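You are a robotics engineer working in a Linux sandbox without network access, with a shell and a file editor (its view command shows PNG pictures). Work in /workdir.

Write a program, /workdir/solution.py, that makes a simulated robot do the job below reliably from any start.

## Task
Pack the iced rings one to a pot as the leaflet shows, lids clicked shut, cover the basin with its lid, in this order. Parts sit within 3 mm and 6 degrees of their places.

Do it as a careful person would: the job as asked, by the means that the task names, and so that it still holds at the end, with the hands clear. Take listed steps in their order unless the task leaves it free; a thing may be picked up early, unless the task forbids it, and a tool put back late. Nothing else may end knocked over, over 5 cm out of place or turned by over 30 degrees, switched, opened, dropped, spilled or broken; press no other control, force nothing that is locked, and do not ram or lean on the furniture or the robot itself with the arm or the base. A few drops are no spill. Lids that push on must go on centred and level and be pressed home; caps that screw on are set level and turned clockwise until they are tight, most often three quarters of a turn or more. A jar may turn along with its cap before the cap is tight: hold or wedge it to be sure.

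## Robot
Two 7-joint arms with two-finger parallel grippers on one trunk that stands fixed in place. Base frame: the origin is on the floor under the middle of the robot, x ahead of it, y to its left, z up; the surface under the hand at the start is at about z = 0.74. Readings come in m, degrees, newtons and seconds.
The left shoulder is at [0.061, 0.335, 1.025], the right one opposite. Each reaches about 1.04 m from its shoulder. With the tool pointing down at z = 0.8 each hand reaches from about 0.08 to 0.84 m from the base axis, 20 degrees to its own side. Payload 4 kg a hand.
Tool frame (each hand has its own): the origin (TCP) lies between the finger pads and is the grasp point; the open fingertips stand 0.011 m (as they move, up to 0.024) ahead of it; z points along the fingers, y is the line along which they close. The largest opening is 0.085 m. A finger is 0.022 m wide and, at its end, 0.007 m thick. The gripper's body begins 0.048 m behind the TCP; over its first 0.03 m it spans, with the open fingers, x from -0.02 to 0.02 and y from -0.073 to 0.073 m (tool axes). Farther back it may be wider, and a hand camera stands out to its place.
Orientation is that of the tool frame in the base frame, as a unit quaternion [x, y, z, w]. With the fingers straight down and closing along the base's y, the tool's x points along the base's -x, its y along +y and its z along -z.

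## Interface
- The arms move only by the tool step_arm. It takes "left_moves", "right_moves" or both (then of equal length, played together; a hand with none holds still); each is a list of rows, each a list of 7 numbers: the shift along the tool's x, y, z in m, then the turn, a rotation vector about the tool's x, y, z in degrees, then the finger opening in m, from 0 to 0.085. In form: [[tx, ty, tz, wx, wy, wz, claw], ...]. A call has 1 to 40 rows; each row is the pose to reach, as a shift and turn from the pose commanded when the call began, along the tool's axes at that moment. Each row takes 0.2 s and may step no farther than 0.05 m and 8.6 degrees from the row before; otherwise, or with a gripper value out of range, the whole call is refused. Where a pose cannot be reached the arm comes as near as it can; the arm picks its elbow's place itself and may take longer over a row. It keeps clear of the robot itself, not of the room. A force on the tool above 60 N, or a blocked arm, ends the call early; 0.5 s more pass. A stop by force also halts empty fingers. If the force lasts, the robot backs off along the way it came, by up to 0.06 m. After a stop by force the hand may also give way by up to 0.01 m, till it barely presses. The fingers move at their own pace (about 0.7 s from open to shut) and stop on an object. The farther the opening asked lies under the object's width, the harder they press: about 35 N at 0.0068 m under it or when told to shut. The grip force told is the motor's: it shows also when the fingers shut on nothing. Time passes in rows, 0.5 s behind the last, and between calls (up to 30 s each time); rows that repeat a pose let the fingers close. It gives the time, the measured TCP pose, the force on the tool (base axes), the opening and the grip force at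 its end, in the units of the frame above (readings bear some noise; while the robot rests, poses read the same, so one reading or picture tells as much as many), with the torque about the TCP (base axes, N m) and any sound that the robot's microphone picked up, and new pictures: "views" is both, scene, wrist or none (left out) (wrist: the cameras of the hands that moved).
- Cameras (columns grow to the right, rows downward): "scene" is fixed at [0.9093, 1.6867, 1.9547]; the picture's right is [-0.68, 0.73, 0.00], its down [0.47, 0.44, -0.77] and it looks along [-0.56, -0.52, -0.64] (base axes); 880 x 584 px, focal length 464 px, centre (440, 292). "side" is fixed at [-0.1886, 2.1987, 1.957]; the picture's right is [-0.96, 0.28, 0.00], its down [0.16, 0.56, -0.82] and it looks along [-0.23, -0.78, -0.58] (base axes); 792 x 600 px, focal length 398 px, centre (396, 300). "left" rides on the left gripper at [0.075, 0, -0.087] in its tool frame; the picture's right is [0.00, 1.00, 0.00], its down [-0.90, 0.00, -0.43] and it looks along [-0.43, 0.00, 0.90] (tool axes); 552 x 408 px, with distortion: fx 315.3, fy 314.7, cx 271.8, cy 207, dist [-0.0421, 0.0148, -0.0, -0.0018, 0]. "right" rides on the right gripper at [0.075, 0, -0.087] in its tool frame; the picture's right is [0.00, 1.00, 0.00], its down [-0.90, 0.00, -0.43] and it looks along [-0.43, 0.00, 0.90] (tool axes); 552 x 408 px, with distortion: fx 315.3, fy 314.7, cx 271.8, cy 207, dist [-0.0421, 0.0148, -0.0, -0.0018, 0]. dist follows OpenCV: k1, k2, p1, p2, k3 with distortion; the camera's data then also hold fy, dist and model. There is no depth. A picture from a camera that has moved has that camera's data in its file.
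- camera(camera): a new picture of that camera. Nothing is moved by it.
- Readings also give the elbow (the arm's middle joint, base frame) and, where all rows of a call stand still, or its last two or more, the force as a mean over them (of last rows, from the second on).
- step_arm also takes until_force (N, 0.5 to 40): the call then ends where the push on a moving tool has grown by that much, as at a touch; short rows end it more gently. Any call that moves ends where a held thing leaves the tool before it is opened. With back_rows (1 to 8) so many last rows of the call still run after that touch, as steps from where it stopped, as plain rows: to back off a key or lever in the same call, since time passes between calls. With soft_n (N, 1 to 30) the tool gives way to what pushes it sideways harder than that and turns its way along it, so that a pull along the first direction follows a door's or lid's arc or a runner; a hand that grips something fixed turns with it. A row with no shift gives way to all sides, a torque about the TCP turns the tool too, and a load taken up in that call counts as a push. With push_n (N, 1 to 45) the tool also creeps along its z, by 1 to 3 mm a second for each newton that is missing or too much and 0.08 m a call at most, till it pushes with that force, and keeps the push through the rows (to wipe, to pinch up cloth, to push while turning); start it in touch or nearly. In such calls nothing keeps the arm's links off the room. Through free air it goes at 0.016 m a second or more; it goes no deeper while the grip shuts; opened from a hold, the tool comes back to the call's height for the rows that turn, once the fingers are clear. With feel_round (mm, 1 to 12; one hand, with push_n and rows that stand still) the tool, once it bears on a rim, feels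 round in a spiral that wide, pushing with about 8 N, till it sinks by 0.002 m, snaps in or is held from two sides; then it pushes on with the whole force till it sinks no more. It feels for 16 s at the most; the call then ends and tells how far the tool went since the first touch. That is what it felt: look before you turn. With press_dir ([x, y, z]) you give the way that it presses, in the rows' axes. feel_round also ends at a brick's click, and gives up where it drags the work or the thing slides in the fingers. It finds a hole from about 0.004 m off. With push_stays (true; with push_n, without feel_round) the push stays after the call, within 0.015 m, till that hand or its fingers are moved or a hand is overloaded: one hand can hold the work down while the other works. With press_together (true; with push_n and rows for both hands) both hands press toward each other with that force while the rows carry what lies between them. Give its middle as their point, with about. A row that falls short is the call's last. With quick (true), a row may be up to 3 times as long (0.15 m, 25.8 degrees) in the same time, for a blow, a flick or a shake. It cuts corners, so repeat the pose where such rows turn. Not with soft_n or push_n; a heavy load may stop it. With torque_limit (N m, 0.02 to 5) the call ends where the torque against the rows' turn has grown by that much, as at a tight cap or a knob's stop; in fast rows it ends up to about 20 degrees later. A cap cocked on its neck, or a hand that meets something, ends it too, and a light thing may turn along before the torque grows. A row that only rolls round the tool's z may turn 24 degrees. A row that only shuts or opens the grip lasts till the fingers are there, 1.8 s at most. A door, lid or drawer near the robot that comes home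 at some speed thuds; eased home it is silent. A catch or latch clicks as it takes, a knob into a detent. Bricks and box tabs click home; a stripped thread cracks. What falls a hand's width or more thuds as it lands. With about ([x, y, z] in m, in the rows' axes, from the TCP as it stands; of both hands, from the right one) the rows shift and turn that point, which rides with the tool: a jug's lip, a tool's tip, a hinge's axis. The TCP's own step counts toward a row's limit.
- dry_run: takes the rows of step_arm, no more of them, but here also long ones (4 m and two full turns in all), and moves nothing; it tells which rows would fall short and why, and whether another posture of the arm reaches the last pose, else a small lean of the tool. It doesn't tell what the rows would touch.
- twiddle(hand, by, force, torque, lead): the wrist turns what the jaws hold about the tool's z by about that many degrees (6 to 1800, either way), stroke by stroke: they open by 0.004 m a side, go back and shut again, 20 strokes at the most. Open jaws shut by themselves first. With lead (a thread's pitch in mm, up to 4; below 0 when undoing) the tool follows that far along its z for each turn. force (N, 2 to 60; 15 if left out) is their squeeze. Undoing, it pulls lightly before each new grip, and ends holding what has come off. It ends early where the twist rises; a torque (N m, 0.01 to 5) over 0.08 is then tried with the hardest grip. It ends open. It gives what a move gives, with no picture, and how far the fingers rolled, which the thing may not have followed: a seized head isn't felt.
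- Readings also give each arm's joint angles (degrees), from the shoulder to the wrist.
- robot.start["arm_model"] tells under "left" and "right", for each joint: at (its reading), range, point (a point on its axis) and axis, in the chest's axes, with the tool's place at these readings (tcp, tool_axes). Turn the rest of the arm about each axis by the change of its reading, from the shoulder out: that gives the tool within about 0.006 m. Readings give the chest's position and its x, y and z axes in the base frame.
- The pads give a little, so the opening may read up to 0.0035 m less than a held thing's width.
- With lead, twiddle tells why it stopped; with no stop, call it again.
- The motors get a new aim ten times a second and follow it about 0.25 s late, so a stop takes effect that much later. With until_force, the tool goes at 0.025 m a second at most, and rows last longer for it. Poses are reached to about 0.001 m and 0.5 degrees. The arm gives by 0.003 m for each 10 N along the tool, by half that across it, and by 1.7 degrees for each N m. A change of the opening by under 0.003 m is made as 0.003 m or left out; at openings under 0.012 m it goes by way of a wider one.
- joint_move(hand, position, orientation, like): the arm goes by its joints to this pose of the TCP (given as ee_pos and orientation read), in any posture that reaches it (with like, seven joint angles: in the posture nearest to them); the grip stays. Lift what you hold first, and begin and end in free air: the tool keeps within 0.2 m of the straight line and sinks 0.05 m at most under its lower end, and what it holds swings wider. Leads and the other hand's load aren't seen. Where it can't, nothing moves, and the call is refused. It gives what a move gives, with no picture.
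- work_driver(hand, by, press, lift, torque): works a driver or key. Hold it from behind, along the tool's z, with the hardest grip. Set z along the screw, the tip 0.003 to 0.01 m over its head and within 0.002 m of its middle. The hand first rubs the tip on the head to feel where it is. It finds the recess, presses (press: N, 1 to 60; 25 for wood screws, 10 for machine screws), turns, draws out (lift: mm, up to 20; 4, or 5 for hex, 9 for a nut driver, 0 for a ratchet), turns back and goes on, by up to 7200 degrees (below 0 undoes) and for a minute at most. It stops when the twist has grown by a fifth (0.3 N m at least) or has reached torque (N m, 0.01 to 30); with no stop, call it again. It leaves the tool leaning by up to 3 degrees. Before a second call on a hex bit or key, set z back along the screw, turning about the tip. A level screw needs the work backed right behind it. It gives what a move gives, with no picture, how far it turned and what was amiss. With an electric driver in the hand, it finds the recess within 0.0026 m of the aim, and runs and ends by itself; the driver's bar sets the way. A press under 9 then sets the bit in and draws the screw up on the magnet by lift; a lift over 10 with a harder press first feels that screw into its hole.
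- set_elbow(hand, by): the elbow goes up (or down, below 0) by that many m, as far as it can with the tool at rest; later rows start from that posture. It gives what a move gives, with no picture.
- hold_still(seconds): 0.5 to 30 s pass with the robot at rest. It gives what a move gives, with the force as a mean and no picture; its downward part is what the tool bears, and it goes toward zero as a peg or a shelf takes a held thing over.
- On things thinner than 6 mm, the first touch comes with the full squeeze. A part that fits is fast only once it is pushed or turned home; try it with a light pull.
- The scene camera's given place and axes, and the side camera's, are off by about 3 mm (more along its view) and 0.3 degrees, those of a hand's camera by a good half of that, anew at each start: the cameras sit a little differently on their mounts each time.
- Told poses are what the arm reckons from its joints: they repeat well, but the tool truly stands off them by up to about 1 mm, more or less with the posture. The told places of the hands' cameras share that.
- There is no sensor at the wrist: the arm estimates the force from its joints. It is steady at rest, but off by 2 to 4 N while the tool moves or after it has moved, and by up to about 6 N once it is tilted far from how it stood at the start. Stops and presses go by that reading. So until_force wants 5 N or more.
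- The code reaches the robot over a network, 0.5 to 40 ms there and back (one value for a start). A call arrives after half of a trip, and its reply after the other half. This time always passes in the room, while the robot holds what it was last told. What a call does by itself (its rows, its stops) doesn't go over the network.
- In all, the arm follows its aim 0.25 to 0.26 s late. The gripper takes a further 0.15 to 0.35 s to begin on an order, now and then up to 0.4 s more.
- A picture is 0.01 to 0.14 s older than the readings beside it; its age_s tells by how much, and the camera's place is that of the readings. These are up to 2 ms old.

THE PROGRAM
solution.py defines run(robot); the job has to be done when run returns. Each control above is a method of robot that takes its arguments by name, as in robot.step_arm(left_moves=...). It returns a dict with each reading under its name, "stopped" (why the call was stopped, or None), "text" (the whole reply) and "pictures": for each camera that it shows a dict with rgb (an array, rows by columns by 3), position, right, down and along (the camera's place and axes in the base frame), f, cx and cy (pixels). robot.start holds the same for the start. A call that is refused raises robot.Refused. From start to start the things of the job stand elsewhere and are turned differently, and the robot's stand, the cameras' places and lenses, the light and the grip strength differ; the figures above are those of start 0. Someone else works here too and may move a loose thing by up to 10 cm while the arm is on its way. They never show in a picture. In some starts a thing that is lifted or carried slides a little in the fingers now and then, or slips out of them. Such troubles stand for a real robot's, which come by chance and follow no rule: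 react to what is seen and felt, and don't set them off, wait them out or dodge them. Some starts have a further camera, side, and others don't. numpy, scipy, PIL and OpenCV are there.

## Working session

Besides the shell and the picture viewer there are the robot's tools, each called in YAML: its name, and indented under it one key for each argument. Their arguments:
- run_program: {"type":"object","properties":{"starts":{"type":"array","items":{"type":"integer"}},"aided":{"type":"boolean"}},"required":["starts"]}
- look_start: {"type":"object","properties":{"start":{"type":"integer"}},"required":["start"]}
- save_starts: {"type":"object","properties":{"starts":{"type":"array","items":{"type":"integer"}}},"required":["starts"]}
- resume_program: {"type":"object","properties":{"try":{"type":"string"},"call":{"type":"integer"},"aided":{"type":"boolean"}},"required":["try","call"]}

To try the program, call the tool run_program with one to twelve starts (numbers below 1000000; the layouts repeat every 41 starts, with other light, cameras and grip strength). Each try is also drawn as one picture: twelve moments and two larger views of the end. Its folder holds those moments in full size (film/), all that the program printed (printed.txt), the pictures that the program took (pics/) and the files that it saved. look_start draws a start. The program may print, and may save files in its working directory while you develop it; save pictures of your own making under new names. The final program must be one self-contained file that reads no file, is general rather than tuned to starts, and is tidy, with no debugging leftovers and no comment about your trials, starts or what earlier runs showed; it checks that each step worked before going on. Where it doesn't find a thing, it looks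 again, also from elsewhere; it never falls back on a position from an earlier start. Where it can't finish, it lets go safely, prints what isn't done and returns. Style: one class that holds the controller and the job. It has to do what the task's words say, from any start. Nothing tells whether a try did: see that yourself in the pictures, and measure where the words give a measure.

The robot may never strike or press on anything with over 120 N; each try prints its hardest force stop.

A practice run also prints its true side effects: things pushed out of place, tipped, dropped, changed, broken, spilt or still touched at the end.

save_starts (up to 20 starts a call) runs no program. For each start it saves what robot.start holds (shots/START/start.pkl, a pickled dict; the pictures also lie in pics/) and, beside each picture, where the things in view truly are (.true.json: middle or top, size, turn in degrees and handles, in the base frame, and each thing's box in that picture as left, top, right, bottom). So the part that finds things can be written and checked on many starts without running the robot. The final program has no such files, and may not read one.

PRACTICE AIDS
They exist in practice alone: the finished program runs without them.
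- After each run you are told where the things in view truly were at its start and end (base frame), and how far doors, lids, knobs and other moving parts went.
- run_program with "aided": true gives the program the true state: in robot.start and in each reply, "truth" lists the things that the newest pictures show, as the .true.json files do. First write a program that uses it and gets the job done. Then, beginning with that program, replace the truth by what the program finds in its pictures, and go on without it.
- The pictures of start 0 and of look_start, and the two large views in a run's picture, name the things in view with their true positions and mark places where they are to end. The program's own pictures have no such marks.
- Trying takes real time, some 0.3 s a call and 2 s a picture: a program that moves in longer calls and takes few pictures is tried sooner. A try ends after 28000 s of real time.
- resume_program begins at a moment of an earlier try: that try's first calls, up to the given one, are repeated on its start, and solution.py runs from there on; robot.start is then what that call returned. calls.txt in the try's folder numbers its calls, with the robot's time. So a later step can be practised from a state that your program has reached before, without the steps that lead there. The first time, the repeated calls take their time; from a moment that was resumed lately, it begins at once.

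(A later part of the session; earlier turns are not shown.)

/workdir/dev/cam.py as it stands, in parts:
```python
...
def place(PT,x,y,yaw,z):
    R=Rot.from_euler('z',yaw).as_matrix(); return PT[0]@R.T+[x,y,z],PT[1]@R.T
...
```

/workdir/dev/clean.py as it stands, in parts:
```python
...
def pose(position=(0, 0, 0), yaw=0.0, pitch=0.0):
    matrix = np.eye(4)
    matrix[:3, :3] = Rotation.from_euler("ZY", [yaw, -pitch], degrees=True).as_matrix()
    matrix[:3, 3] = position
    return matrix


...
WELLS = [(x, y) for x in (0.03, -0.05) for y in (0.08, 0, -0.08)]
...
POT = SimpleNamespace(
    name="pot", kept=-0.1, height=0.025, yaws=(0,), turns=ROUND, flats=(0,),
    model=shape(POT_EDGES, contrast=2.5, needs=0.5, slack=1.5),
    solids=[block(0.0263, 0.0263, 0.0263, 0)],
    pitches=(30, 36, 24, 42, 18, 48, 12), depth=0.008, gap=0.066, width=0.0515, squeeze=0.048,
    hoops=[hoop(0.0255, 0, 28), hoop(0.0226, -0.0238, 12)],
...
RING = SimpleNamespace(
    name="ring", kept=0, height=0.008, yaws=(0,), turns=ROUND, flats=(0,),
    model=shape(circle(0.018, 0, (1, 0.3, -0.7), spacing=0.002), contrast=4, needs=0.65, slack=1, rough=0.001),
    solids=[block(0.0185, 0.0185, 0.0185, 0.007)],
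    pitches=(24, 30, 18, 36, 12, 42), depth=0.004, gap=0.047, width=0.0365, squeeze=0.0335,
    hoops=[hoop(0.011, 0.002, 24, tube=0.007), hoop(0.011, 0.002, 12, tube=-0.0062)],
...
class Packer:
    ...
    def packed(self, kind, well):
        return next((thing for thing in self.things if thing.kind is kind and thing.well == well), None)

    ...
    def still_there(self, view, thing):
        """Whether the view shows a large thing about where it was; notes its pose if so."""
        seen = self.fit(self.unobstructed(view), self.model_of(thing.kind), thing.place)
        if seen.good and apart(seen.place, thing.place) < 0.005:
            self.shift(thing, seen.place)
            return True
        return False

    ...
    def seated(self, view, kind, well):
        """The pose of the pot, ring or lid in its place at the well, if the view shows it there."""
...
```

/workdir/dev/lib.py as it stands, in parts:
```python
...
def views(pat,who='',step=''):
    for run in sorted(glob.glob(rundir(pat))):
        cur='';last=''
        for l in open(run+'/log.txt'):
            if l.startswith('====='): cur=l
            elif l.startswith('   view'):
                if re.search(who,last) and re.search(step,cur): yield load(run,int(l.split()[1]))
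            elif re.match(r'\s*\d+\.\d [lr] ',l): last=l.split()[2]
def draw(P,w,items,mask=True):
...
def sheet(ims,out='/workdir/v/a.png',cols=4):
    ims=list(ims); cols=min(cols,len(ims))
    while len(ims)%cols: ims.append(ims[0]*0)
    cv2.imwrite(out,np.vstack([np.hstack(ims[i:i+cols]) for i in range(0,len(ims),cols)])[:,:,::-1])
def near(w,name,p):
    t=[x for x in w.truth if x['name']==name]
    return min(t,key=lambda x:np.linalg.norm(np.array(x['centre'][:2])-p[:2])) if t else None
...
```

run_program:
  starts: [212,213,214,215,216,217,218,219,220,221,222,223]

```text
start 212: the program ran to its end; ended at 1153 s after 410 calls; force stops 0; side effects: none; picture: runs/044_start212/film.png
truly, at the start (base frame, m): filling board middle [0.665, 0.035, 0.748], turned -90.0 degrees; biscuit pot middle [0.425, -0.193, 0.756], turned -9.0 degrees; iced ring middle [0.524, 0.431, 0.75], turned 2.0 degrees; biscuit pot middle [0.423, -0.266, 0.756], turned -93.0 degrees; iced ring middle [0.467, 0.325, 0.75], turned 52.0 degrees; biscuit pot middle [0.419, -0.351, 0.756], turned -93.0 degrees; iced ring middle [0.525, 0.379, 0.75], turned 102.0 degrees; biscuit pot middle [0.501, -0.194, 0.756], turned -5.0 degrees; iced ring middle [0.462, 0.481, 0.75], turned 152.0 degrees; biscuit pot middle [0.502, -0.269, 0.756], turned -93.0 degrees; iced ring middle [0.527, 0.327, 0.75], turned -158.0 degrees; biscuit pot middle [0.498, -0.355, 0.756], turned -93.0 degrees; iced ring middle [0.464, 0.429, 0.75], turned -108.0 degrees; flavour sign middle [0.723, -0.279, 0.774], turned -93.0 degrees; pot lid middle [0.585, -0.187, 0.752], turned -93.0 degrees; pot lid middle [0.581, -0.272, 0.752], turned -93.0 degrees
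truly, at the end (base frame, m): filling board middle [0.665, 0.035, 0.748], turned -90.0 degrees; biscuit pot middle [0.616, 0.115, 0.759], turned -9.0 degrees; iced ring middle [0.614, 0.035, 0.758], turned 3.0 degrees; biscuit pot middle [0.615, 0.035, 0.759], turned -73.0 degrees; iced ring middle [0.696, 0.036, 0.758], turned 32.0 degrees; biscuit pot middle [0.615, -0.044, 0.759], turned -43.0 degrees; iced ring middle [0.615, 0.115, 0.758], turned 86.0 degrees; biscuit pot middle [0.696, 0.115, 0.759], turned 16.0 degrees; iced ring middle [0.695, -0.044, 0.758], turned 98.0 degrees; biscuit pot middle [0.696, 0.035, 0.759], turned -96.0 degrees; iced ring middle [0.695, 0.116, 0.758], turned -121.0 degrees; biscuit pot middle [0.694, -0.045, 0.759], turned -40.0 degrees; iced ring middle [0.617, -0.043, 0.758], turned -127.0 degrees; flavour sign middle [0.743, 0.036, 0.777], turned -90.0 degrees; pot lid middle [0.694, -0.044, 0.775], turned -92.0 degrees; pot lid middle [0.696, 0.115, 0.774], turned -62.0 degrees
The job is done.

start 213: the program ran to its end; ended at 1138 s after 394 calls; force stops 0; side effects: none; picture: runs/044_start213/film.png
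truly, at the start (base frame, m): filling board middle [0.718, 0.036, 0.748], turned -90.0 degrees; biscuit pot middle [0.467, -0.202, 0.756], turned -91.0 degrees; iced ring middle [0.706, 0.432, 0.75], turned -14.0 degrees; biscuit pot middle [0.465, -0.288, 0.756], turned -91.0 degrees; iced ring middle [0.623, 0.346, 0.75], turned 36.0 degrees; biscuit pot middle [0.446, -0.389, 0.756], turned 55.0 degrees; iced ring middle [0.694, 0.382, 0.75], turned 86.0 degrees; biscuit pot middle [0.546, -0.203, 0.756], turned -91.0 degrees; iced ring middle [0.661, 0.497, 0.75], turned 136.0 degrees; biscuit pot middle [0.544, -0.289, 0.756], turned -91.0 degrees; iced ring middle [0.681, 0.331, 0.75], turned -174.0 degrees; biscuit pot middle [0.543, -0.375, 0.756], turned -91.0 degrees; iced ring middle [0.648, 0.447, 0.75], turned -124.0 degrees; flavour sign middle [0.765, -0.293, 0.774], turned -91.0 degrees; pot lid middle [0.625, -0.205, 0.752], turned -91.0 degrees; pot lid middle [0.623, -0.291, 0.752], turned -91.0 degrees
truly, at the end (base frame, m): filling board middle [0.718, 0.036, 0.748], turned -90.0 degrees; biscuit pot middle [0.667, 0.115, 0.759], turned -71.0 degrees; iced ring middle [0.669, 0.035, 0.758], turned -75.0 degrees; biscuit pot middle [0.668, 0.035, 0.759], turned -110.0 degrees; iced ring middle [0.749, 0.035, 0.758], turned 65.0 degrees; biscuit pot middle [0.668, -0.045, 0.759], turned 76.0 degrees; iced ring middle [0.665, 0.116, 0.758], turned 49.0 degrees; biscuit pot middle [0.749, -0.045, 0.759], turned -91.0 degrees; biscuit pot middle [0.748, 0.116, 0.759], turned -72.0 degrees; iced ring middle [0.748, 0.117, 0.758], turned -125.0 degrees; biscuit pot middle [0.749, 0.036, 0.759], turned -60.0 degrees; iced ring middle [0.666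, -0.044, 0.758], turned -142.0 degrees; flavour sign middle [0.796, 0.036, 0.777], turned -90.0 degrees; pot lid middle [0.75, -0.044, 0.775], turned -91.0 degrees; pot lid middle [0.749, 0.035, 0.775], turned -63.0 degrees; pot lid middle [0.667, 0.115, 0.774], turned -19.0 degrees
The job is done.

start 214: the program ran to its end; ended at 1224 s after 428 calls; force stops 0; side effects: none; picture: runs/044_start214/film.png
truly, at the start (base frame, m): filling board middle [0.715, -0.065, 0.748], turned -90.0 degrees; biscuit pot middle [0.482, -0.306, 0.756], turned -4.0 degrees; iced ring middle [0.561, 0.241, 0.75], turned 177.0 degrees; biscuit pot middle [0.478, -0.378, 0.756], turned -89.0 degrees; iced ring middle [0.626, 0.342, 0.75], turned -133.0 degrees; biscuit pot middle [0.468, -0.462, 0.756], turned 68.0 degrees; iced ring middle [0.563, 0.293, 0.75], turned -83.0 degrees; biscuit pot middle [0.559, -0.276, 0.756], turned 66.0 degrees; iced ring middle [0.618, 0.186, 0.75], turned -33.0 degrees; biscuit pot middle [0.557, -0.377, 0.756], turned -89.0 degrees; iced ring middle [0.566, 0.345, 0.75], turned 17.0 degrees; biscuit pot middle [0.558, -0.463, 0.756], turned -89.0 degrees; iced ring middle [0.621, 0.238, 0.75], turned 67.0 degrees; flavour sign middle [0.778, -0.375, 0.774], turned -89.0 degrees; pot lid middle [0.635, -0.291, 0.752], turned -89.0 degrees; pot lid middle [0.636, -0.377, 0.752], turned -89.0 degrees
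truly, at the end (base frame, m): filling board middle [0.715, -0.065, 0.748], turned -90.0 degrees; biscuit pot middle [0.665, -0.144, 0.759], turned 47.0 degrees; iced ring middle [0.664, -0.064, 0.758], turned 136.0 degrees; biscuit pot middle [0.664, -0.065, 0.759], turned -30.0 degrees; iced ring middle [0.745, -0.064, 0.758], turned 165.0 degrees; biscuit pot middle [0.664, 0.015, 0.759], turned 106.0 degrees; iced ring middle [0.664, 0.014, 0.758], turned -112.0 degrees; biscuit pot middle [0.745, 0.015, 0.759], turned 85.0 degrees; iced ring middle [0.745, -0.145, 0.758], turned 9.0 degrees; biscuit pot middle [0.746, -0.145, 0.759], turned -69.0 degrees; iced ring middle [0.745, 0.016, 0.758], turned -45.0 degrees; biscuit pot middle [0.745, -0.066, 0.759], turned -59.0 degrees; iced ring middle [0.664, -0.144, 0.758], turned 29.0 degrees; flavour sign middle [0.793, -0.065, 0.777], turned -90.0 degrees; pot lid middle [0.664, -0.065, 0.774], turned -101.0 degrees; pot lid middle [0.745, -0.065, 0.775], turned -69.0 degrees
shut pot 4: the load has left the fingers
The job is done.

start 215: the program ran to its end; ended at 1380 s after 465 calls; force stops 0; side effects: none; picture: runs/044_start215/film.png
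truly, at the start (base frame, m): filling board middle [0.665, -0.065, 0.748], turned -90.0 degrees; biscuit pot middle [0.428, -0.284, 0.756], turned -90.0 degrees; iced ring middle [0.52, 0.277, 0.75], turned -145.0 degrees; biscuit pot middle [0.406, -0.362, 0.756], turned 140.0 degrees; iced ring middle [0.509, 0.397, 0.75], turned -95.0 degrees; biscuit pot middle [0.428, -0.456, 0.756], turned -90.0 degrees; iced ring middle [0.49, 0.32, 0.75], turned -45.0 degrees; biscuit pot middle [0.507, -0.284, 0.756], turned -90.0 degrees; iced ring middle [0.599, 0.269, 0.75], turned 5.0 degrees; biscuit pot middle [0.507, -0.37, 0.756], turned -90.0 degrees; iced ring middle [0.46, 0.362, 0.75], turned 55.0 degrees; biscuit pot middle [0.507, -0.456, 0.756], turned -90.0 degrees; iced ring middle [0.569, 0.312, 0.75], turned 105.0 degrees; flavour sign middle [0.728, -0.37, 0.774], turned -90.0 degrees; pot lid middle [0.586, -0.284, 0.752], turned -90.0 degrees; pot lid middle [0.586, -0.37, 0.752], turned -90.0 degrees
truly, at the end (base frame, m): filling board middle [0.665, -0.065, 0.748], turned -90.0 degrees; biscuit pot middle [0.615, -0.065, 0.759], turned -70.0 degrees; iced ring middle [0.615, -0.064, 0.758], turned 147.0 degrees; biscuit pot middle [0.616, -0.144, 0.759], turned 97.0 degrees; biscuit pot middle [0.616, 0.015, 0.759], turned -90.0 degrees; iced ring middle [0.615, 0.015, 0.758], turned -104.0 degrees; biscuit pot middle [0.695, -0.066, 0.759], turned -59.0 degrees; iced ring middle [0.694, -0.143, 0.758], turned -2.0 degrees; biscuit pot middle [0.694, -0.144, 0.759], turned -90.0 degrees; iced ring middle [0.696, 0.015, 0.758], turned 105.0 degrees; biscuit pot middle [0.695, 0.015, 0.759], turned -43.0 degrees; iced ring middle [0.616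, -0.145, 0.758], turned 35.0 degrees; flavour sign middle [0.743, -0.064, 0.777], turned -90.0 degrees; pot lid middle [0.694, -0.144, 0.774], turned -110.0 degrees; pot lid middle [0.695, -0.066, 0.774], turned -70.0 degrees; pot lid middle [0.615, -0.065, 0.775], turned 1.0 degrees
cover the basin: the load has left the fingers
The job is done.

start 216: the program ran to its end; ended at 1185 s after 413 calls; force stops 0; side effects: none; picture: runs/044_start216/film.png
truly, at the start (base frame, m): filling board middle [0.615, 0.035, 0.748], turned -90.0 degrees; biscuit pot middle [0.359, -0.171, 0.756], turned 85.0 degrees; iced ring middle [0.519, 0.373, 0.75], turned 95.0 degrees; biscuit pot middle [0.355, -0.252, 0.756], turned 0.0 degrees; iced ring middle [0.627, 0.321, 0.75], turned 145.0 degrees; biscuit pot middle [0.371, -0.347, 0.756], turned -91.0 degrees; iced ring middle [0.571, 0.377, 0.75], turned -165.0 degrees; biscuit pot middle [0.451, -0.175, 0.756], turned -91.0 degrees; iced ring middle [0.472, 0.309, 0.75], turned -115.0 degrees; biscuit pot middle [0.45, -0.261, 0.756], turned -91.0 degrees; iced ring middle [0.623, 0.381, 0.75], turned -65.0 degrees; biscuit pot middle [0.45, -0.347, 0.756], turned -91.0 degrees; iced ring middle [0.524, 0.313, 0.75], turned -15.0 degrees; flavour sign middle [0.671, -0.264, 0.774], turned -91.0 degrees; pot lid middle [0.53, -0.176, 0.752], turned -91.0 degrees; pot lid middle [0.529, -0.262, 0.752], turned -91.0 degrees
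truly, at the end (base frame, m): filling board middle [0.615, 0.035, 0.748], turned -90.0 degrees; biscuit pot middle [0.565, 0.116, 0.759], turned 35.0 degrees; iced ring middle [0.564, 0.034, 0.758], turned 7.0 degrees; biscuit pot middle [0.565, 0.034, 0.759], turned -50.0 degrees; iced ring middle [0.646, 0.036, 0.758], turned 135.0 degrees; biscuit pot middle [0.565, -0.045, 0.759], turned 9.0 degrees; iced ring middle [0.565, 0.115, 0.758], turned 124.0 degrees; biscuit pot middle [0.645, 0.115, 0.759], turned -40.0 degrees; iced ring middle [0.645, -0.044, 0.758], turned -125.0 degrees; biscuit pot middle [0.645, 0.035, 0.759], turned -71.0 degrees; iced ring middle [0.645, 0.115, 0.758], turned -117.0 degrees; biscuit pot middle [0.646, -0.045, 0.759], turned -41.0 degrees; iced ring middle [0.563, -0.045, 0.758], turned -3.0 degrees; flavour sign middle [0.693, 0.036, 0.777], turned -90.0 degrees; pot lid middle [0.645, 0.035, 0.775], turned -91.0 degrees; pot lid middle [0.565, 0.116, 0.775], turned -40.0 degrees
The job is done.

start 217: the program ran to its end; ended at 1160 s after 399 calls; force stops 0; side effects: none; picture: runs/044_start217/film.png
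truly, at the start (base frame, m): filling board middle [0.67, -0.02, 0.748], turned -88.0 degrees; biscuit pot middle [0.424, -0.253, 0.756], turned -89.0 degrees; iced ring middle [0.539, 0.368, 0.75], turned 4.0 degrees; biscuit pot middle [0.426, -0.339, 0.756], turned -89.0 degrees; iced ring middle [0.486, 0.26, 0.75], turned 54.0 degrees; biscuit pot middle [0.405, -0.441, 0.756], turned 69.0 degrees; iced ring middle [0.542, 0.316, 0.75], turned 104.0 degrees; biscuit pot middle [0.503, -0.252, 0.756], turned -89.0 degrees; iced ring middle [0.476, 0.416, 0.75], turned 154.0 degrees; biscuit pot middle [0.505, -0.338, 0.756], turned -89.0 degrees; iced ring middle [0.546, 0.264, 0.75], turned -156.0 degrees; biscuit pot middle [0.507, -0.424, 0.756], turned -89.0 degrees; iced ring middle [0.479, 0.364, 0.75], turned -106.0 degrees; flavour sign middle [0.726, -0.333, 0.774], turned -89.0 degrees; pot lid middle [0.582, -0.25, 0.752], turned -89.0 degrees; pot lid middle [0.584, -0.336, 0.752], turned -89.0 degrees
truly, at the end (base frame, m): filling board middle [0.67, -0.02, 0.748], turned -88.0 degrees; biscuit pot middle [0.617, 0.058, 0.759], turned -17.0 degrees; iced ring middle [0.618, -0.022, 0.758], turned -3.0 degrees; biscuit pot middle [0.619, -0.022, 0.759], turned -56.0 degrees; iced ring middle [0.699, -0.018, 0.758], turned -45.0 degrees; biscuit pot middle [0.623, -0.102, 0.759], turned 123.0 degrees; iced ring middle [0.617, 0.058, 0.758], turned 77.0 degrees; biscuit pot middle [0.7, -0.018, 0.759], turned -96.0 degrees; iced ring middle [0.703, -0.098, 0.758], turned 74.0 degrees; biscuit pot middle [0.704, -0.098, 0.759], turned -47.0 degrees; iced ring middle [0.696, 0.061, 0.758], turned -125.0 degrees; biscuit pot middle [0.697,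 0.061, 0.759], turned -36.0 degrees; iced ring middle [0.621, -0.101, 0.758], turned -140.0 degrees; flavour sign middle [0.748, -0.017, 0.777], turned -88.0 degrees; pot lid middle [0.704, -0.098, 0.774], turned -107.0 degrees; pot lid middle [0.697, 0.061, 0.774], turned -56.0 degrees
The job is done.

start 218: the program ran to its end; ended at 1149 s after 402 calls; force stops 0; side effects: none; picture: runs/044_start218/film.png
truly, at the start (base frame, m): filling board middle [0.665, -0.015, 0.748], turned -90.0 degrees; biscuit pot middle [0.435, -0.247, 0.756], turned -90.0 degrees; iced ring middle [0.581, 0.353, 0.75], turned 8.0 degrees; biscuit pot middle [0.412, -0.336, 0.756], turned 10.0 degrees; iced ring middle [0.535, 0.242, 0.75], turned 58.0 degrees; biscuit pot middle [0.414, -0.436, 0.756], turned 82.0 degrees; iced ring middle [0.588, 0.302, 0.75], turned 108.0 degrees; biscuit pot middle [0.514, -0.247, 0.756], turned -90.0 degrees; iced ring middle [0.514, 0.397, 0.75], turned 158.0 degrees; biscuit pot middle [0.514, -0.333, 0.756], turned -90.0 degrees; iced ring middle [0.595, 0.25, 0.75], turned -152.0 degrees; biscuit pot middle [0.515, -0.419, 0.756], turned -90.0 degrees; iced ring middle [0.521, 0.345, 0.75], turned -102.0 degrees; flavour sign middle [0.735, -0.332, 0.774], turned -90.0 degrees; pot lid middle [0.593, -0.247, 0.752], turned -90.0 degrees; pot lid middle [0.593, -0.333, 0.752], turned -90.0 degrees
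truly, at the end (base frame, m): filling board middle [0.665, -0.015, 0.748], turned -90.0 degrees; biscuit pot middle [0.616, 0.066, 0.759], turned -39.0 degrees; iced ring middle [0.614, -0.014, 0.758], turned 12.0 degrees; biscuit pot middle [0.615, -0.095, 0.759], turned 92.0 degrees; iced ring middle [0.695, -0.016, 0.758], turned 56.0 degrees; biscuit pot middle [0.614, -0.014, 0.759], turned 132.0 degrees; iced ring middle [0.616, 0.066, 0.758], turned 105.0 degrees; biscuit pot middle [0.694, -0.015, 0.759], turned -70.0 degrees; iced ring middle [0.695, -0.093, 0.758], turned 89.0 degrees; biscuit pot middle [0.695, -0.094, 0.759], turned -90.0 degrees; iced ring middle [0.694, 0.065, 0.758], turned -125.0 degrees; biscuit pot middle [0.695, 0.064, 0.759], turned -47.0 degrees; iced ring middle [0.614, -0.094, 0.758], turned -150.0 degrees; flavour sign middle [0.743, -0.014, 0.777], turned -90.0 degrees; pot lid middle [0.694, -0.094, 0.775], turned -90.0 degrees; pot lid middle [0.695, 0.064, 0.774], turned -40.0 degrees
shut pot 1: the load has left the fingers
The job is done.

start 219: the program ran to its end; ended at 1145 s after 383 calls; force stops 0; side effects: none; picture: runs/044_start219/film.png
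truly, at the start (base frame, m): filling board middle [0.628, 0.135, 0.748], turned -89.0 degrees; biscuit pot middle [0.369, -0.143, 0.756], turned -16.0 degrees; iced ring middle [0.409, 0.483, 0.75], turned 94.0 degrees; biscuit pot middle [0.353, -0.226, 0.756], turned 167.0 degrees; iced ring middle [0.517, 0.432, 0.75], turned 144.0 degrees; biscuit pot middle [0.361, -0.328, 0.756], turned -96.0 degrees; iced ring middle [0.46, 0.488, 0.75], turned -166.0 degrees; biscuit pot middle [0.457, -0.165, 0.756], turned -96.0 degrees; iced ring middle [0.361, 0.42, 0.75], turned -116.0 degrees; biscuit pot middle [0.448, -0.251, 0.756], turned -96.0 degrees; iced ring middle [0.512, 0.492, 0.75], turned -66.0 degrees; biscuit pot middle [0.44, -0.336, 0.756], turned -96.0 degrees; iced ring middle [0.413, 0.424, 0.75], turned -16.0 degrees; flavour sign middle [0.668, -0.273, 0.774], turned -96.0 degrees; pot lid middle [0.536, -0.173, 0.752], turned -96.0 degrees; pot lid middle [0.527, -0.258, 0.752], turned -96.0 degrees
truly, at the end (base frame, m): filling board middle [0.629, 0.135, 0.748], turned -89.0 degrees; biscuit pot middle [0.577, 0.214, 0.759], turned 5.0 degrees; iced ring middle [0.578, 0.133, 0.758], turned 18.0 degrees; biscuit pot middle [0.579, 0.134, 0.759], turned 118.0 degrees; iced ring middle [0.58, 0.054, 0.758], turned 136.0 degrees; biscuit pot middle [0.58, 0.053, 0.759], turned 16.0 degrees; iced ring middle [0.577, 0.214, 0.758], turned 126.0 degrees; biscuit pot middle [0.657, 0.216, 0.759], turned -74.0 degrees; iced ring middle [0.661, 0.055, 0.758], turned 124.0 degrees; biscuit pot middle [0.66, 0.135, 0.759], turned -64.0 degrees; iced ring middle [0.657, 0.216, 0.758], turned -113.0 degrees; biscuit pot middle [0.661, 0.055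, 0.759], turned -15.0 degrees; iced ring middle [0.66, 0.135, 0.758], turned 5.0 degrees; pot lid middle [0.66, 0.135, 0.775], turned -84.0 degrees; pot lid middle [0.577, 0.214, 0.774], turned -33.0 degrees; pot lid middle [0.58, 0.053, 0.775], turned -24.0 degrees
The job is done.

start 220: the program ran to its end; ended at 1174 s after 405 calls; force stops 0; side effects: none; picture: runs/044_start220/film.png
truly, at the start (base frame, m): filling board middle [0.776, 0.107, 0.748], turned -89.0 degrees; biscuit pot middle [0.513, -0.187, 0.756], turned -27.0 degrees; iced ring middle [0.628, 0.451, 0.75], turned 149.0 degrees; biscuit pot middle [0.52, -0.265, 0.756], turned -79.0 degrees; iced ring middle [0.732, 0.51, 0.75], turned -161.0 degrees; biscuit pot middle [0.54, -0.36, 0.756], turned -84.0 degrees; iced ring middle [0.654, 0.496, 0.75], turned -111.0 degrees; biscuit pot middle [0.601, -0.181, 0.756], turned -84.0 degrees; iced ring middle [0.653, 0.376, 0.75], turned -61.0 degrees; biscuit pot middle [0.61, -0.267, 0.756], turned -84.0 degrees; iced ring middle [0.681, 0.541, 0.75], turned -11.0 degrees; biscuit pot middle [0.615, -0.338, 0.756], turned 19.0 degrees; iced ring middle [0.679, 0.42, 0.75], turned 39.0 degrees; flavour sign middle [0.829, -0.244, 0.774], turned -84.0 degrees; pot lid middle [0.679, -0.173, 0.752], turned -84.0 degrees; pot lid middle [0.688, -0.259, 0.752], turned -84.0 degrees
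truly, at the end (base frame, m): filling board middle [0.775, 0.107, 0.748], turned -89.0 degrees; biscuit pot middle [0.807, 0.028, 0.759], turned -26.0 degrees; iced ring middle [0.725, 0.106, 0.758], turned 160.0 degrees; biscuit pot middle [0.804, 0.108, 0.759], turned -58.0 degrees; iced ring middle [0.805, 0.11, 0.758], turned 148.0 degrees; biscuit pot middle [0.723, 0.187, 0.759], turned -41.0 degrees; iced ring middle [0.724, 0.187, 0.758], turned -84.0 degrees; biscuit pot middle [0.803, 0.188, 0.759], turned -44.0 degrees; iced ring middle [0.806, 0.027, 0.758], turned -4.0 degrees; biscuit pot middle [0.726, 0.027, 0.759], turned -64.0 degrees; iced ring middle [0.803, 0.188, 0.758], turned -99.0 degrees; biscuit pot middle [0.725, 0.106, 0.759], turned 71.0 degrees; iced ring middle [0.726, 0.026, 0.758], turned -1.0 degrees; flavour sign middle [0.853, 0.109, 0.777], turned -89.0 degrees; pot lid middle [0.806, 0.028, 0.775], turned -93.0 degrees; pot lid middle [0.803, 0.188, 0.775], turned -64.0 degrees
set pot 1: the pot is not where it was
The job is done.

start 221: the program ran to its end; ended at 1146 s after 394 calls; force stops 0; side effects: none; picture: runs/044_start221/film.png
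truly, at the start (base frame, m): filling board middle [0.72, 0.096, 0.748], turned -93.0 degrees; biscuit pot middle [0.453, -0.142, 0.756], turned 55.0 degrees; iced ring middle [0.541, 0.432, 0.75], turned 128.0 degrees; biscuit pot middle [0.475, -0.225, 0.756], turned -91.0 degrees; iced ring middle [0.66, 0.449, 0.75], turned 178.0 degrees; biscuit pot middle [0.473, -0.311, 0.756], turned -91.0 degrees; iced ring middle [0.582, 0.464, 0.75], turned -132.0 degrees; biscuit pot middle [0.556, -0.14, 0.756], turned -91.0 degrees; iced ring middle [0.537, 0.352, 0.75], turned -82.0 degrees; biscuit pot middle [0.554, -0.226, 0.756], turned -91.0 degrees; iced ring middle [0.623, 0.496, 0.75], turned -32.0 degrees; biscuit pot middle [0.552, -0.312, 0.756], turned -91.0 degrees; iced ring middle [0.578, 0.385, 0.75], turned 18.0 degrees; flavour sign middle [0.775, -0.231, 0.774], turned -91.0 degrees; pot lid middle [0.635, -0.142, 0.752], turned -91.0 degrees; pot lid middle [0.633, -0.228, 0.752], turned -91.0 degrees
truly, at the end (base frame, m): filling board middle [0.72, 0.096, 0.748], turned -93.0 degrees; biscuit pot middle [0.674, 0.179, 0.759], turned 91.0 degrees; iced ring middle [0.668, 0.099, 0.758], turned 18.0 degrees; biscuit pot middle [0.67, 0.099, 0.759], turned -64.0 degrees; iced ring middle [0.75, 0.097, 0.758], turned 141.0 degrees; biscuit pot middle [0.666, 0.019, 0.759], turned -103.0 degrees; iced ring middle [0.673, 0.178, 0.758], turned -95.0 degrees; biscuit pot middle [0.747, 0.014, 0.759], turned -81.0 degrees; iced ring middle [0.747, 0.014, 0.758], turned -116.0 degrees; biscuit pot middle [0.75, 0.095, 0.759], turned -75.0 degrees; iced ring middle [0.754, 0.176, 0.758], turned -106.0 degrees; biscuit pot middle [0.755, 0.175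, 0.759], turned -75.0 degrees; iced ring middle [0.666, 0.018, 0.758], turned 6.0 degrees; flavour sign middle [0.798, 0.092, 0.777], turned -93.0 degrees; pot lid middle [0.747, 0.014, 0.775], turned -94.0 degrees; pot lid middle [0.755, 0.175, 0.775], turned -64.0 degrees
set pot 1: the pot is not where it was
The job is done.

start 222: the program ran to its end; ended at 1408 s after 502 calls; force stops 0; side effects: none; picture: runs/044_start222/film.png
truly, at the start (base frame, m): filling board middle [0.672, 0.032, 0.748], turned -92.0 degrees; biscuit pot middle [0.418, -0.192, 0.756], turned -90.0 degrees; iced ring middle [0.635, 0.409, 0.75], turned 5.0 degrees; biscuit pot middle [0.395, -0.304, 0.756], turned -19.0 degrees; iced ring middle [0.585, 0.3, 0.75], turned 55.0 degrees; biscuit pot middle [0.419, -0.389, 0.756], turned 49.0 degrees; iced ring middle [0.64, 0.357, 0.75], turned 105.0 degrees; biscuit pot middle [0.497, -0.192, 0.756], turned -90.0 degrees; iced ring middle [0.57, 0.455, 0.75], turned 155.0 degrees; biscuit pot middle [0.498, -0.278, 0.756], turned -90.0 degrees; iced ring middle [0.645, 0.305, 0.75], turned -155.0 degrees; biscuit pot middle [0.498, -0.364, 0.756], turned -90.0 degrees; iced ring middle [0.575, 0.403, 0.75], turned -105.0 degrees; flavour sign middle [0.719, -0.277, 0.774], turned -90.0 degrees; pot lid middle [0.576, -0.192, 0.752], turned -90.0 degrees; pot lid middle [0.577, -0.278, 0.752], turned -90.0 degrees
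truly, at the end (base frame, m): filling board middle [0.672, 0.032, 0.748], turned -92.0 degrees; biscuit pot middle [0.625, 0.113, 0.759], turned -121.0 degrees; iced ring middle [0.623, 0.034, 0.758], turned 7.0 degrees; biscuit pot middle [0.62, -0.046, 0.759], turned -61.0 degrees; iced ring middle [0.702, 0.03, 0.758], turned 59.0 degrees; biscuit pot middle [0.623, 0.034, 0.759], turned 54.0 degrees; iced ring middle [0.625, 0.113, 0.758], turned 113.0 degrees; biscuit pot middle [0.705, 0.11, 0.759], turned -72.0 degrees; iced ring middle [0.699, -0.05, 0.758], turned 83.0 degrees; biscuit pot middle [0.702, 0.03, 0.759], turned -94.0 degrees; iced ring middle [0.704, 0.11, 0.758], turned -116.0 degrees; biscuit pot middle [0.7, -0.05, 0.759], turned -82.0 degrees; iced ring middle [0.618, -0.045, 0.758], turned -136.0 degrees; flavour sign middle [0.75, 0.029, 0.777], turned -92.0 degrees; pot lid middle [0.699, -0.05, 0.775], turned -92.0 degrees; pot lid middle [0.705, 0.11, 0.775], turned -62.0 degrees
set pot 5: the pot is not where it was
shut pot 6: the load has left the fingers
shut pot 6: the load has left the fingers
The job is done.

start 223: the program ran to its end; ended at 1198 s after 414 calls; force stops 0; side effects: none; picture: runs/044_start223/film.png
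truly, at the start (base frame, m): filling board middle [0.765, 0.035, 0.748], turned -90.0 degrees; biscuit pot middle [0.518, -0.195, 0.756], turned -89.0 degrees; iced ring middle [0.663, 0.333, 0.75], turned -106.0 degrees; biscuit pot middle [0.518, -0.281, 0.756], turned -89.0 degrees; iced ring middle [0.58, 0.419, 0.75], turned -56.0 degrees; biscuit pot middle [0.495, -0.37, 0.756], turned 29.0 degrees; iced ring middle [0.613, 0.347, 0.75], turned -6.0 degrees; biscuit pot middle [0.597, -0.194, 0.756], turned -89.0 degrees; iced ring middle [0.73, 0.376, 0.75], turned 44.0 degrees; biscuit pot middle [0.597, -0.28, 0.756], turned -89.0 degrees; iced ring middle [0.563, 0.361, 0.75], turned 94.0 degrees; biscuit pot middle [0.597, -0.355, 0.756], turned 95.0 degrees; iced ring middle [0.68, 0.39, 0.75], turned 144.0 degrees; flavour sign middle [0.818, -0.278, 0.774], turned -89.0 degrees; pot lid middle [0.676, -0.193, 0.752], turned -89.0 degrees; pot lid middle [0.676, -0.279, 0.752], turned -89.0 degrees
truly, at the end (base frame, m): filling board middle [0.765, 0.035, 0.748], turned -90.0 degrees; biscuit pot middle [0.795, 0.036, 0.759], turned -79.0 degrees; iced ring middle [0.713, 0.037, 0.758], turned -67.0 degrees; biscuit pot middle [0.795, -0.044, 0.759], turned -80.0 degrees; iced ring middle [0.794, 0.036, 0.758], turned -94.0 degrees; biscuit pot middle [0.714, -0.044, 0.759], turned 79.0 degrees; iced ring middle [0.714, 0.116, 0.758], turned 26.0 degrees; biscuit pot middle [0.716, 0.116, 0.759], turned -70.0 degrees; biscuit pot middle [0.714, 0.036, 0.759], turned -59.0 degrees; iced ring middle [0.795, 0.117, 0.758], turned 116.0 degrees; biscuit pot middle [0.794, 0.116, 0.759], turned 125.0 degrees; iced ring middle [0.714, -0.043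, 0.758], turned 75.0 degrees; flavour sign middle [0.843, 0.036, 0.777], turned -90.0 degrees; pot lid middle [0.795, -0.044, 0.775], turned -89.0 degrees; pot lid middle [0.794, 0.116, 0.774], turned -69.0 degrees; pot lid middle [0.714, 0.036, 0.774], turned -28.0 degrees
set pot 4: the pot is not where it was
The job is done.
```

```bash
cd /workdir; ls runs/044_start215 | grep -v pkl; ls runs/044_start215/film; cat > dev/ends.py <<'E'
import sys; sys.path.insert(0,'/workdir/dev')
from lib import *
ims=[]
for r in sorted(glob.glob('/workdir/runs/'+sys.argv[1])):
    im=cv2.imread(r+'/film.png')[:,:,::-1]
    ims.append(im); print(r,im.shape)
E
python3 dev/ends.py '044_start21[59]'; python3 - <<'E'
import sys; sys.path.insert(0,'/workdir/dev')
from lib import *
ims=[]
for r in sorted(glob.glob('/workdir/runs/044_*')):
    L=list(views(r,who='find_again',step='cover'))
    S=list(views(r,who='slotted',step='sign'))
    P,w=S[-1]; ims.append(draw(P,w,[],mask=False))
sheet(ims,cols=4)
E
```

```text
calls.txt
film
film.png
log.txt
pics
printed.txt
solution.py
00_0s.png
01_42s.png
02_103s.png
03_151s.png
04_217s.png
05_305s.png
06_479s.png
07_663s.png
08_820s.png
09_959s.png
10_1187s.png
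11_1380s.png
/workdir/runs/044_start215 (1000, 1280, 3)
/workdir/runs/044_start219 (1000, 1280, 3)
```

View /workdir/runs/044_start215/film.png

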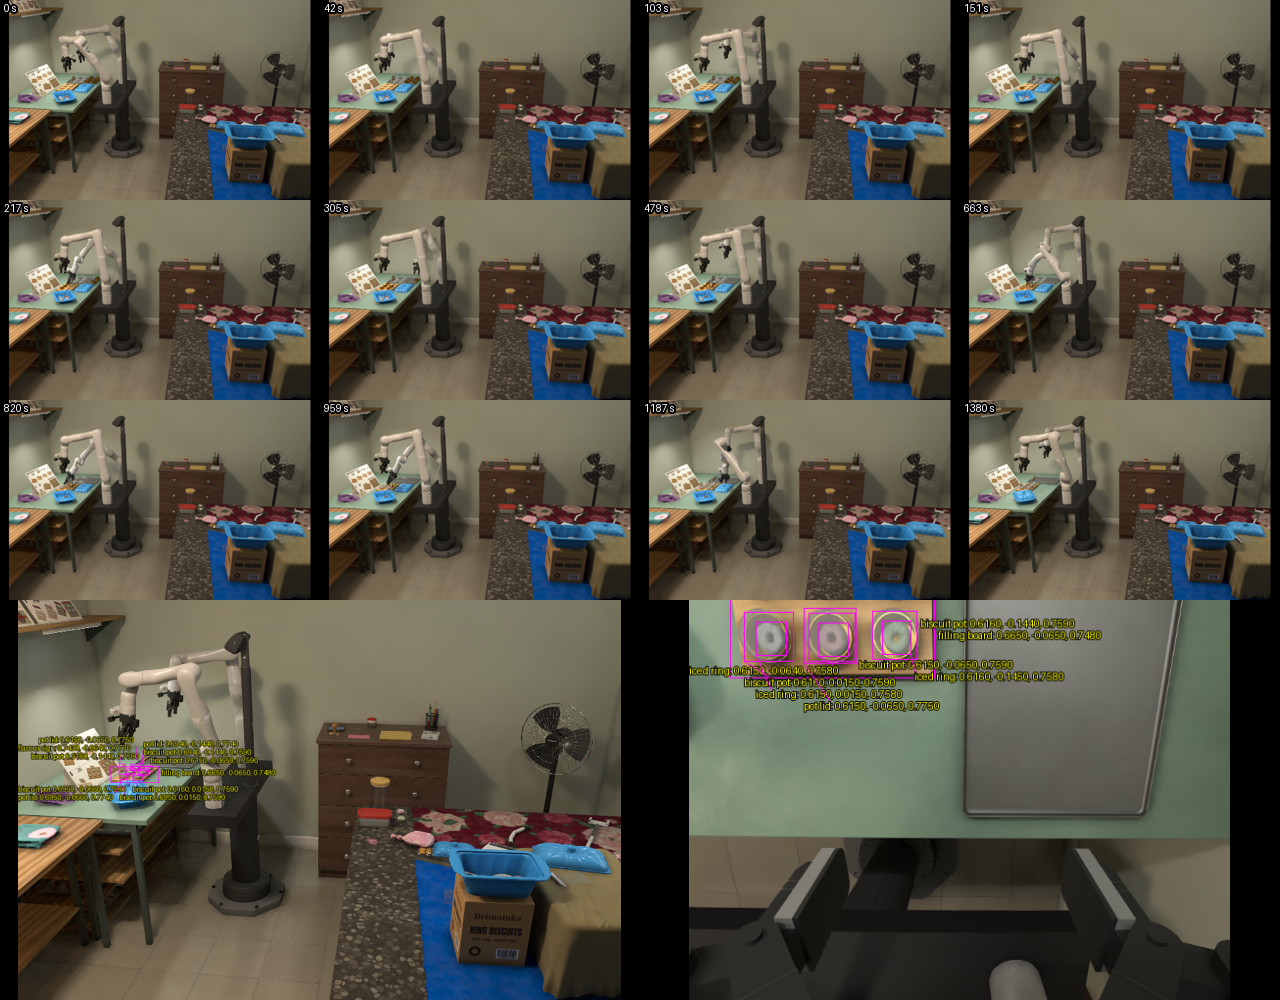

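```bash
cd /workdir; python3 - <<'E'
import sys; sys.path.insert(0,'/workdir/dev')
from lib import *
ims=[]
for r in sorted(glob.glob('/workdir/runs/044_*')):
    P,w=list(views(r,who='slotted',step='sign'))[-1]; a=draw(P,w,[],mask=False)
    P,w=list(views(r,who='covered',step='cover'))[-1]; b=draw(P,w,[],mask=False)
    ims+= [cv2.resize(x,None,fx=.6,fy=.6,interpolation=cv2.INTER_AREA) for x in (a,b)]
sheet(ims,cols=6)
E
grep -c "snap" runs/044_*/log.txt | tr '\n' ' '; grep -hE "fit KNOB covered|fit BASIN covered" runs/044_*/log.txt | cut -c1-100; grep -hE "SCAN" runs/044_*/log.txt | cut -c1-120
```

```text
runs/044_start212/log.txt:6 runs/044_start213/log.txt:6 runs/044_start214/log.txt:6 runs/044_start215/log.txt:6 runs/044_start216/log.txt:6 runs/044_start217/log.txt:6 runs/044_start218/log.txt:6 runs/044_start219/log.txt:6 runs/044_start220/log.txt:6 runs/044_start221/log.txt:6 runs/044_start222/log.txt:6 runs/044_start223/log.txt:6      fit BASIN covered ok sup 1.00 sh 0.98 [0.494  0.4041 0.7964] y91.8 d [-0.2  0.2  0. ] 
     fit KNOB covered ok sup 1.00 sh 1.00 [0.4938 0.4039 0.7954] y91.8 d [-0.3  0.1  0. ] 
     fit BASIN covered ok sup 1.00 sh 1.00 [0.67   0.4142 0.7964] y75.9 d [-0.2  0.3  0. ] 
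     fit KNOB covered ok sup 1.00 sh 1.00 [0.6698 0.4136 0.7954] y75.9 d [-0.3 -0.3  0. ] 
     fit BASIN covered ok sup 1.00 sh 0.99 [0.5941 0.2582 0.7964] y86.3 d [0.2 0.1 0. ] 
     fit KNOB covered ok sup 0.88 sh 1.00 [0.5944 0.2579 0.7954] y86.3 d [ 0.5 -0.2  0. ] 
     fit BASIN covered ok sup 1.00 sh 1.00 [0.5314 0.3159 0.7964] y125.4 d [0.3 0.6 0. ] 
     fit KNOB covered ok sup 0.94 sh 1.00 [0.5301 0.3163 0.7954] y125.4 d [-1.  1.  0.] 
     fit BASIN covered ok sup 1.00 sh 1.00 [0.5476 0.3452 0.7964] y4.6 d [-0.9  0.1  0. ] 
     fit KNOB covered ok sup 0.92 sh 1.00 [0.5484 0.3442 0.7954] y4.6 d [-0.1 -0.9  0. ] 
     fit BASIN covered ok sup 1.00 sh 1.00 [0.5131 0.335  0.7964] y92.9 d [ 0.4 -0.1  0. ] 
     fit KNOB covered ok sup 0.88 sh 1.00 [0.5126 0.3351 0.7954] y92.9 d [-0.1 -0.1  0. ] 
     fit BASIN covered ok sup 1.00 sh 1.00 [0.5563 0.3282 0.7964] y98.6 d [0.2 0.2 0. ] 
     fit KNOB covered ok sup 0.83 sh 1.00 [0.5561 0.3277 0.7954] y98.6 d [-0.1 -0.3  0. ] 
     fit BASIN covered ok sup 1.00 sh 1.00 [0.4385 0.4573 0.7964] y4.7 d [-0.5 -0.2  0. ] 
     fit KNOB covered ok sup 0.79 sh 1.00 [0.4385 0.4573 0.7954] y4.7 d [-0.5 -0.2  0. ] 
     fit BASIN covered ok sup 1.00 sh 1.00 [0.667  0.457  0.7964] y59.3 d [ 0.1 -0.4  0. ] 
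     fit KNOB covered ok sup 0.88 sh 1.00 [0.6681 0.4567 0.7954] y59.3 d [ 1.1 -0.8  0. ] 
     fit BASIN covered ok sup 1.00 sh 1.00 [0.5781 0.4253 0.7964] y38.1 d [0.2 0.6 0. ] 
     fit KNOB covered ok sup 0.92 sh 1.00 [0.5775 0.4255 0.7954] y38.1 d [-0.4  0.8  0. ] 
     fit BASIN covered ok sup 1.00 sh 0.99 [0.6094 0.3852 0.7964] y96.3 d [ 0.6 -0.6  0. ] 
     fit KNOB covered ok sup 1.00 sh 1.00 [0.6093 0.3846 0.7954] y96.4 d [ 0.6 -1.2  0. ] 
     fit BASIN covered ok sup 1.00 sh 1.00 [0.647  0.369  0.7964] y164.1 d [-0.5  0.2  0. ] 
     fit KNOB covered ok sup 0.83 sh 1.00 [0.6482 0.3693 0.7954] y164.2 d [0.7 0.6 0. ] 
   SCAN 144 knob 1.78 [0.463 0.039 0.816] tilt 7 off 41  t 9
   SCAN 147 knob 1.86 [0.463 0.039 0.817] tilt 13 off 1  t 9
```

View /workdir/v/a.png

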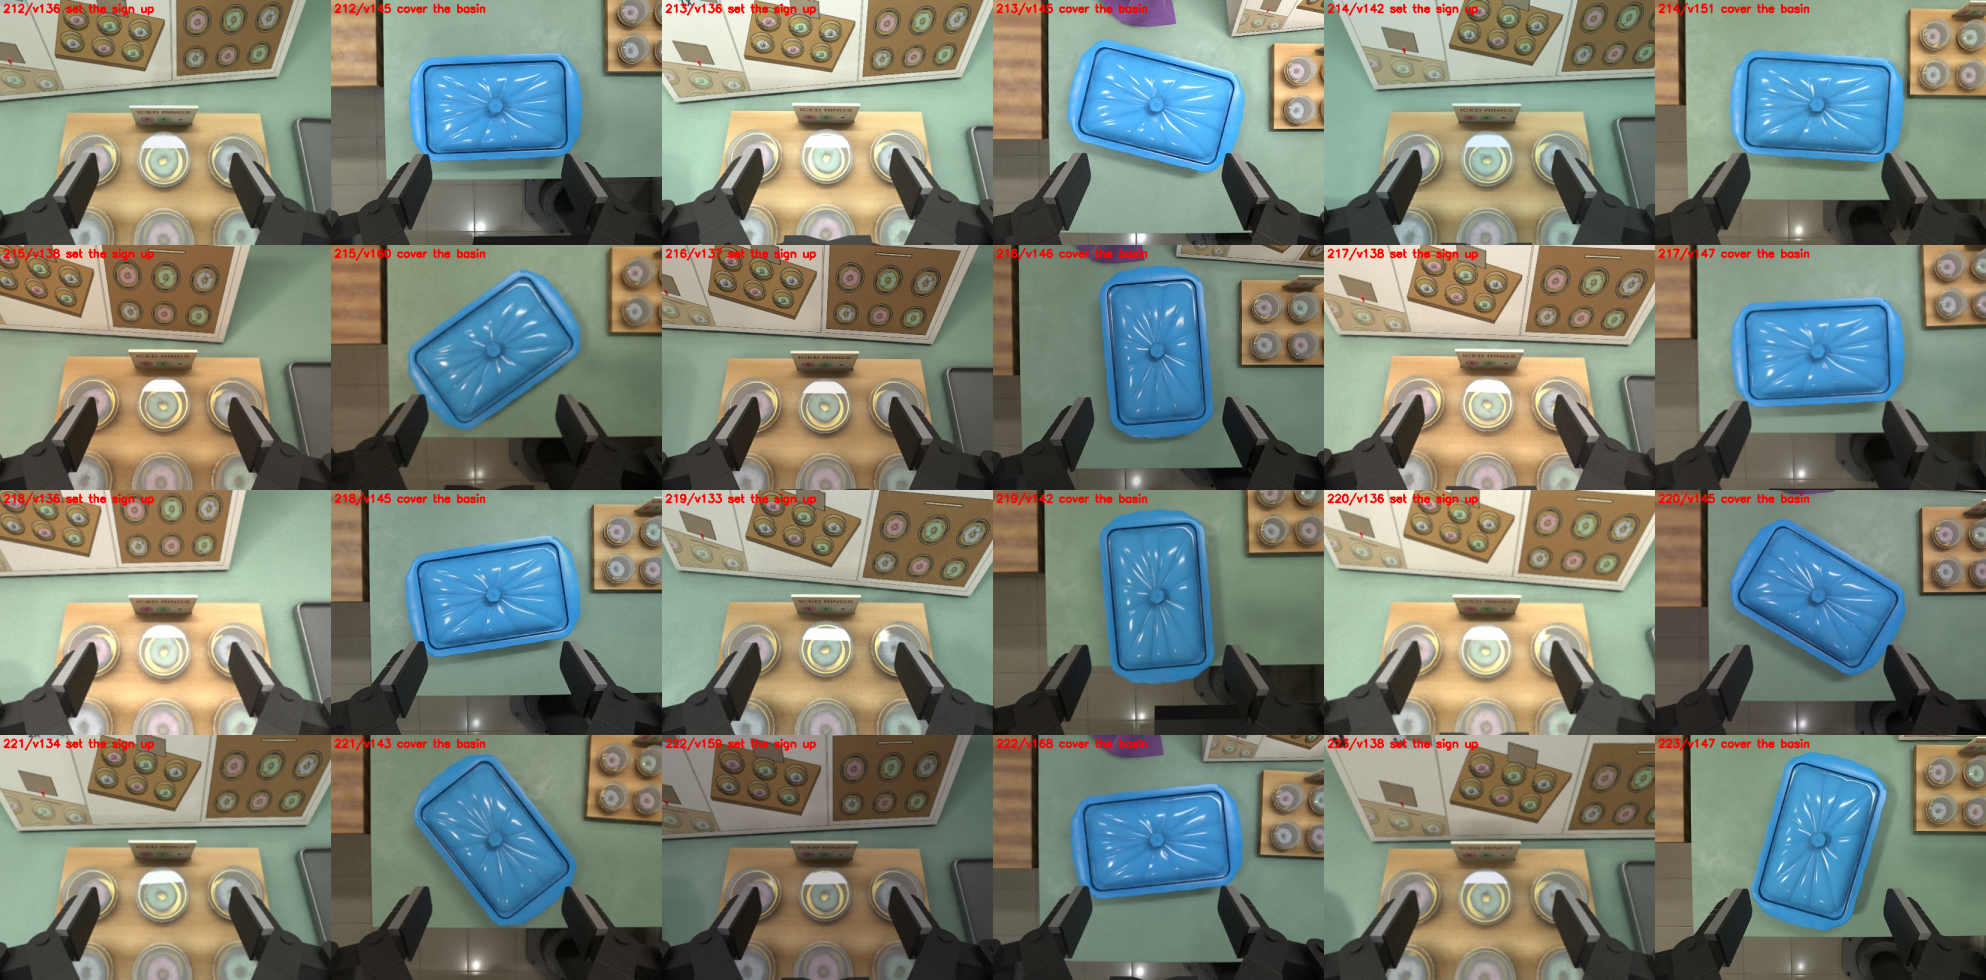

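```bash
cd /workdir; cat dev/t_drag.py | head -40; cat > dev/t_off.py <<'E'
import sys; sys.path.insert(0,'/workdir/dev')
from lib import *
R=[];E=[]
for r in sorted(glob.glob('/workdir/runs/'+sys.argv[1])):
    last={}
    for P,w in views(r,who='(inspect|drag)',step='shut pot'):
        n=int(w.step.split()[-1]); last[n]=(P,w)
    for n,(P,w) in last.items():
        well=WELLS[n-1]; P.still_there(w,P.board); T=P.seated(w,RING,well)
        if T is None: print(w.name,'none'); continue
        nom=P.board.place@pose((*well,0)); pot=P.packed(POT,well).place
        row=[*(T-pot)[:2,3],*(pot-nom)[:2,3],*(T-nom)[:2,3]]
        t=near(w,'iced ring',T[:3,3]); 
        if t and norm(T[:2,3]-t['centre'][:2])<.01: E.append(T[:2,3]-t['centre'][:2])
        R.append(row)
        if norm(row[4:])>.0019: print(w.name,(np.array(row)*1e3).round(1))
R=np.array(R)*1e3
for k,nm in enumerate(('ring-pot','pot-well','ring-well')):
    d=norm(R[:,2*k:2*k+2],axis=1); print(nm,R[:,2*k:2*k+2].mean(0).round(2),R[:,2*k:2*k+2].std(0).round(2),np.percentile(d,[50,75,90,97,100]).round(2))
if E: E=np.array(E)*1e3; print('err',len(E),E.mean(0),E.std(0),np.percentile(norm(E,axis=1),[50,90,100]))
E
python3 dev/t_off.py '044*'; python3 dev/t_off.py '041*'; for r in runs/044*; do grep -c "drag>lower" $r/log.txt; done | tr '\n' ' '
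```

```text
import glob,re,sys,numpy as np
np.set_printoptions(precision=1,suppress=True)
n=0
for run in sorted(glob.glob('/workdir/runs/'+sys.argv[1])):
    seq=[];pot=None;out=[]
    def flush():
        if seq: out.append('>'.join(f'{x:.1f}' for x in seq))
    for l in open(run+'/log.txt'):
        if l.startswith('====='): flush(); seq=[]
        m=re.match(r'\s+fit (\S+) (\S+) (ok|NO) .*? \[([^]]*)\] y\S+ d \[([^]]*)\]',l)
        if m and m[1]=='RING_IN_POT' and m[2]=='seated' and m[3]=='ok': seq.append(np.hypot(*np.array(m[5].split(),float)[:2]))
    flush(); print(run[-11:],'  '.join(out))
221/v093 shut pot 2 [-0.2  1.4 -0.2  0.5 -0.4  1.9]
223/v125 shut pot 6 [-0.3  1.1 -0.3  0.9 -0.5  2.1]
ring-pot [-0.45  0.26] [0.55 0.53] [0.92 1.09 1.32 1.42 1.8 ]
pot-well [0.02 0.23] [0.48 0.51] [0.69 0.89 1.04 1.12 1.16]
ring-well [-0.43  0.49] [0.56 0.66] [0.95 1.31 1.61 1.88 2.14]
101/v089 shut pot 1 [-0.3 -1.  -0.  -1.3 -0.3 -2.2]
117/v084 shut pot 1 [-0.9  1.2  0.3  0.8 -0.6  2. ]
ring-pot [-0.49  0.09] [0.63 0.58] [0.9  1.24 1.42 1.67 1.72]
pot-well [-0.04  0.24] [0.49 0.56] [0.73 0.92 1.05 1.19 1.26]
ring-well [-0.53  0.33] [0.57 0.65] [0.98 1.26 1.5  1.83 2.28]
err 72 [-0.2171  0.1161] [0.5987 0.7501] [0.8053 1.4989 2.1032]
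9 4 8 10 10 6 3 4 6 5 16 7 
```

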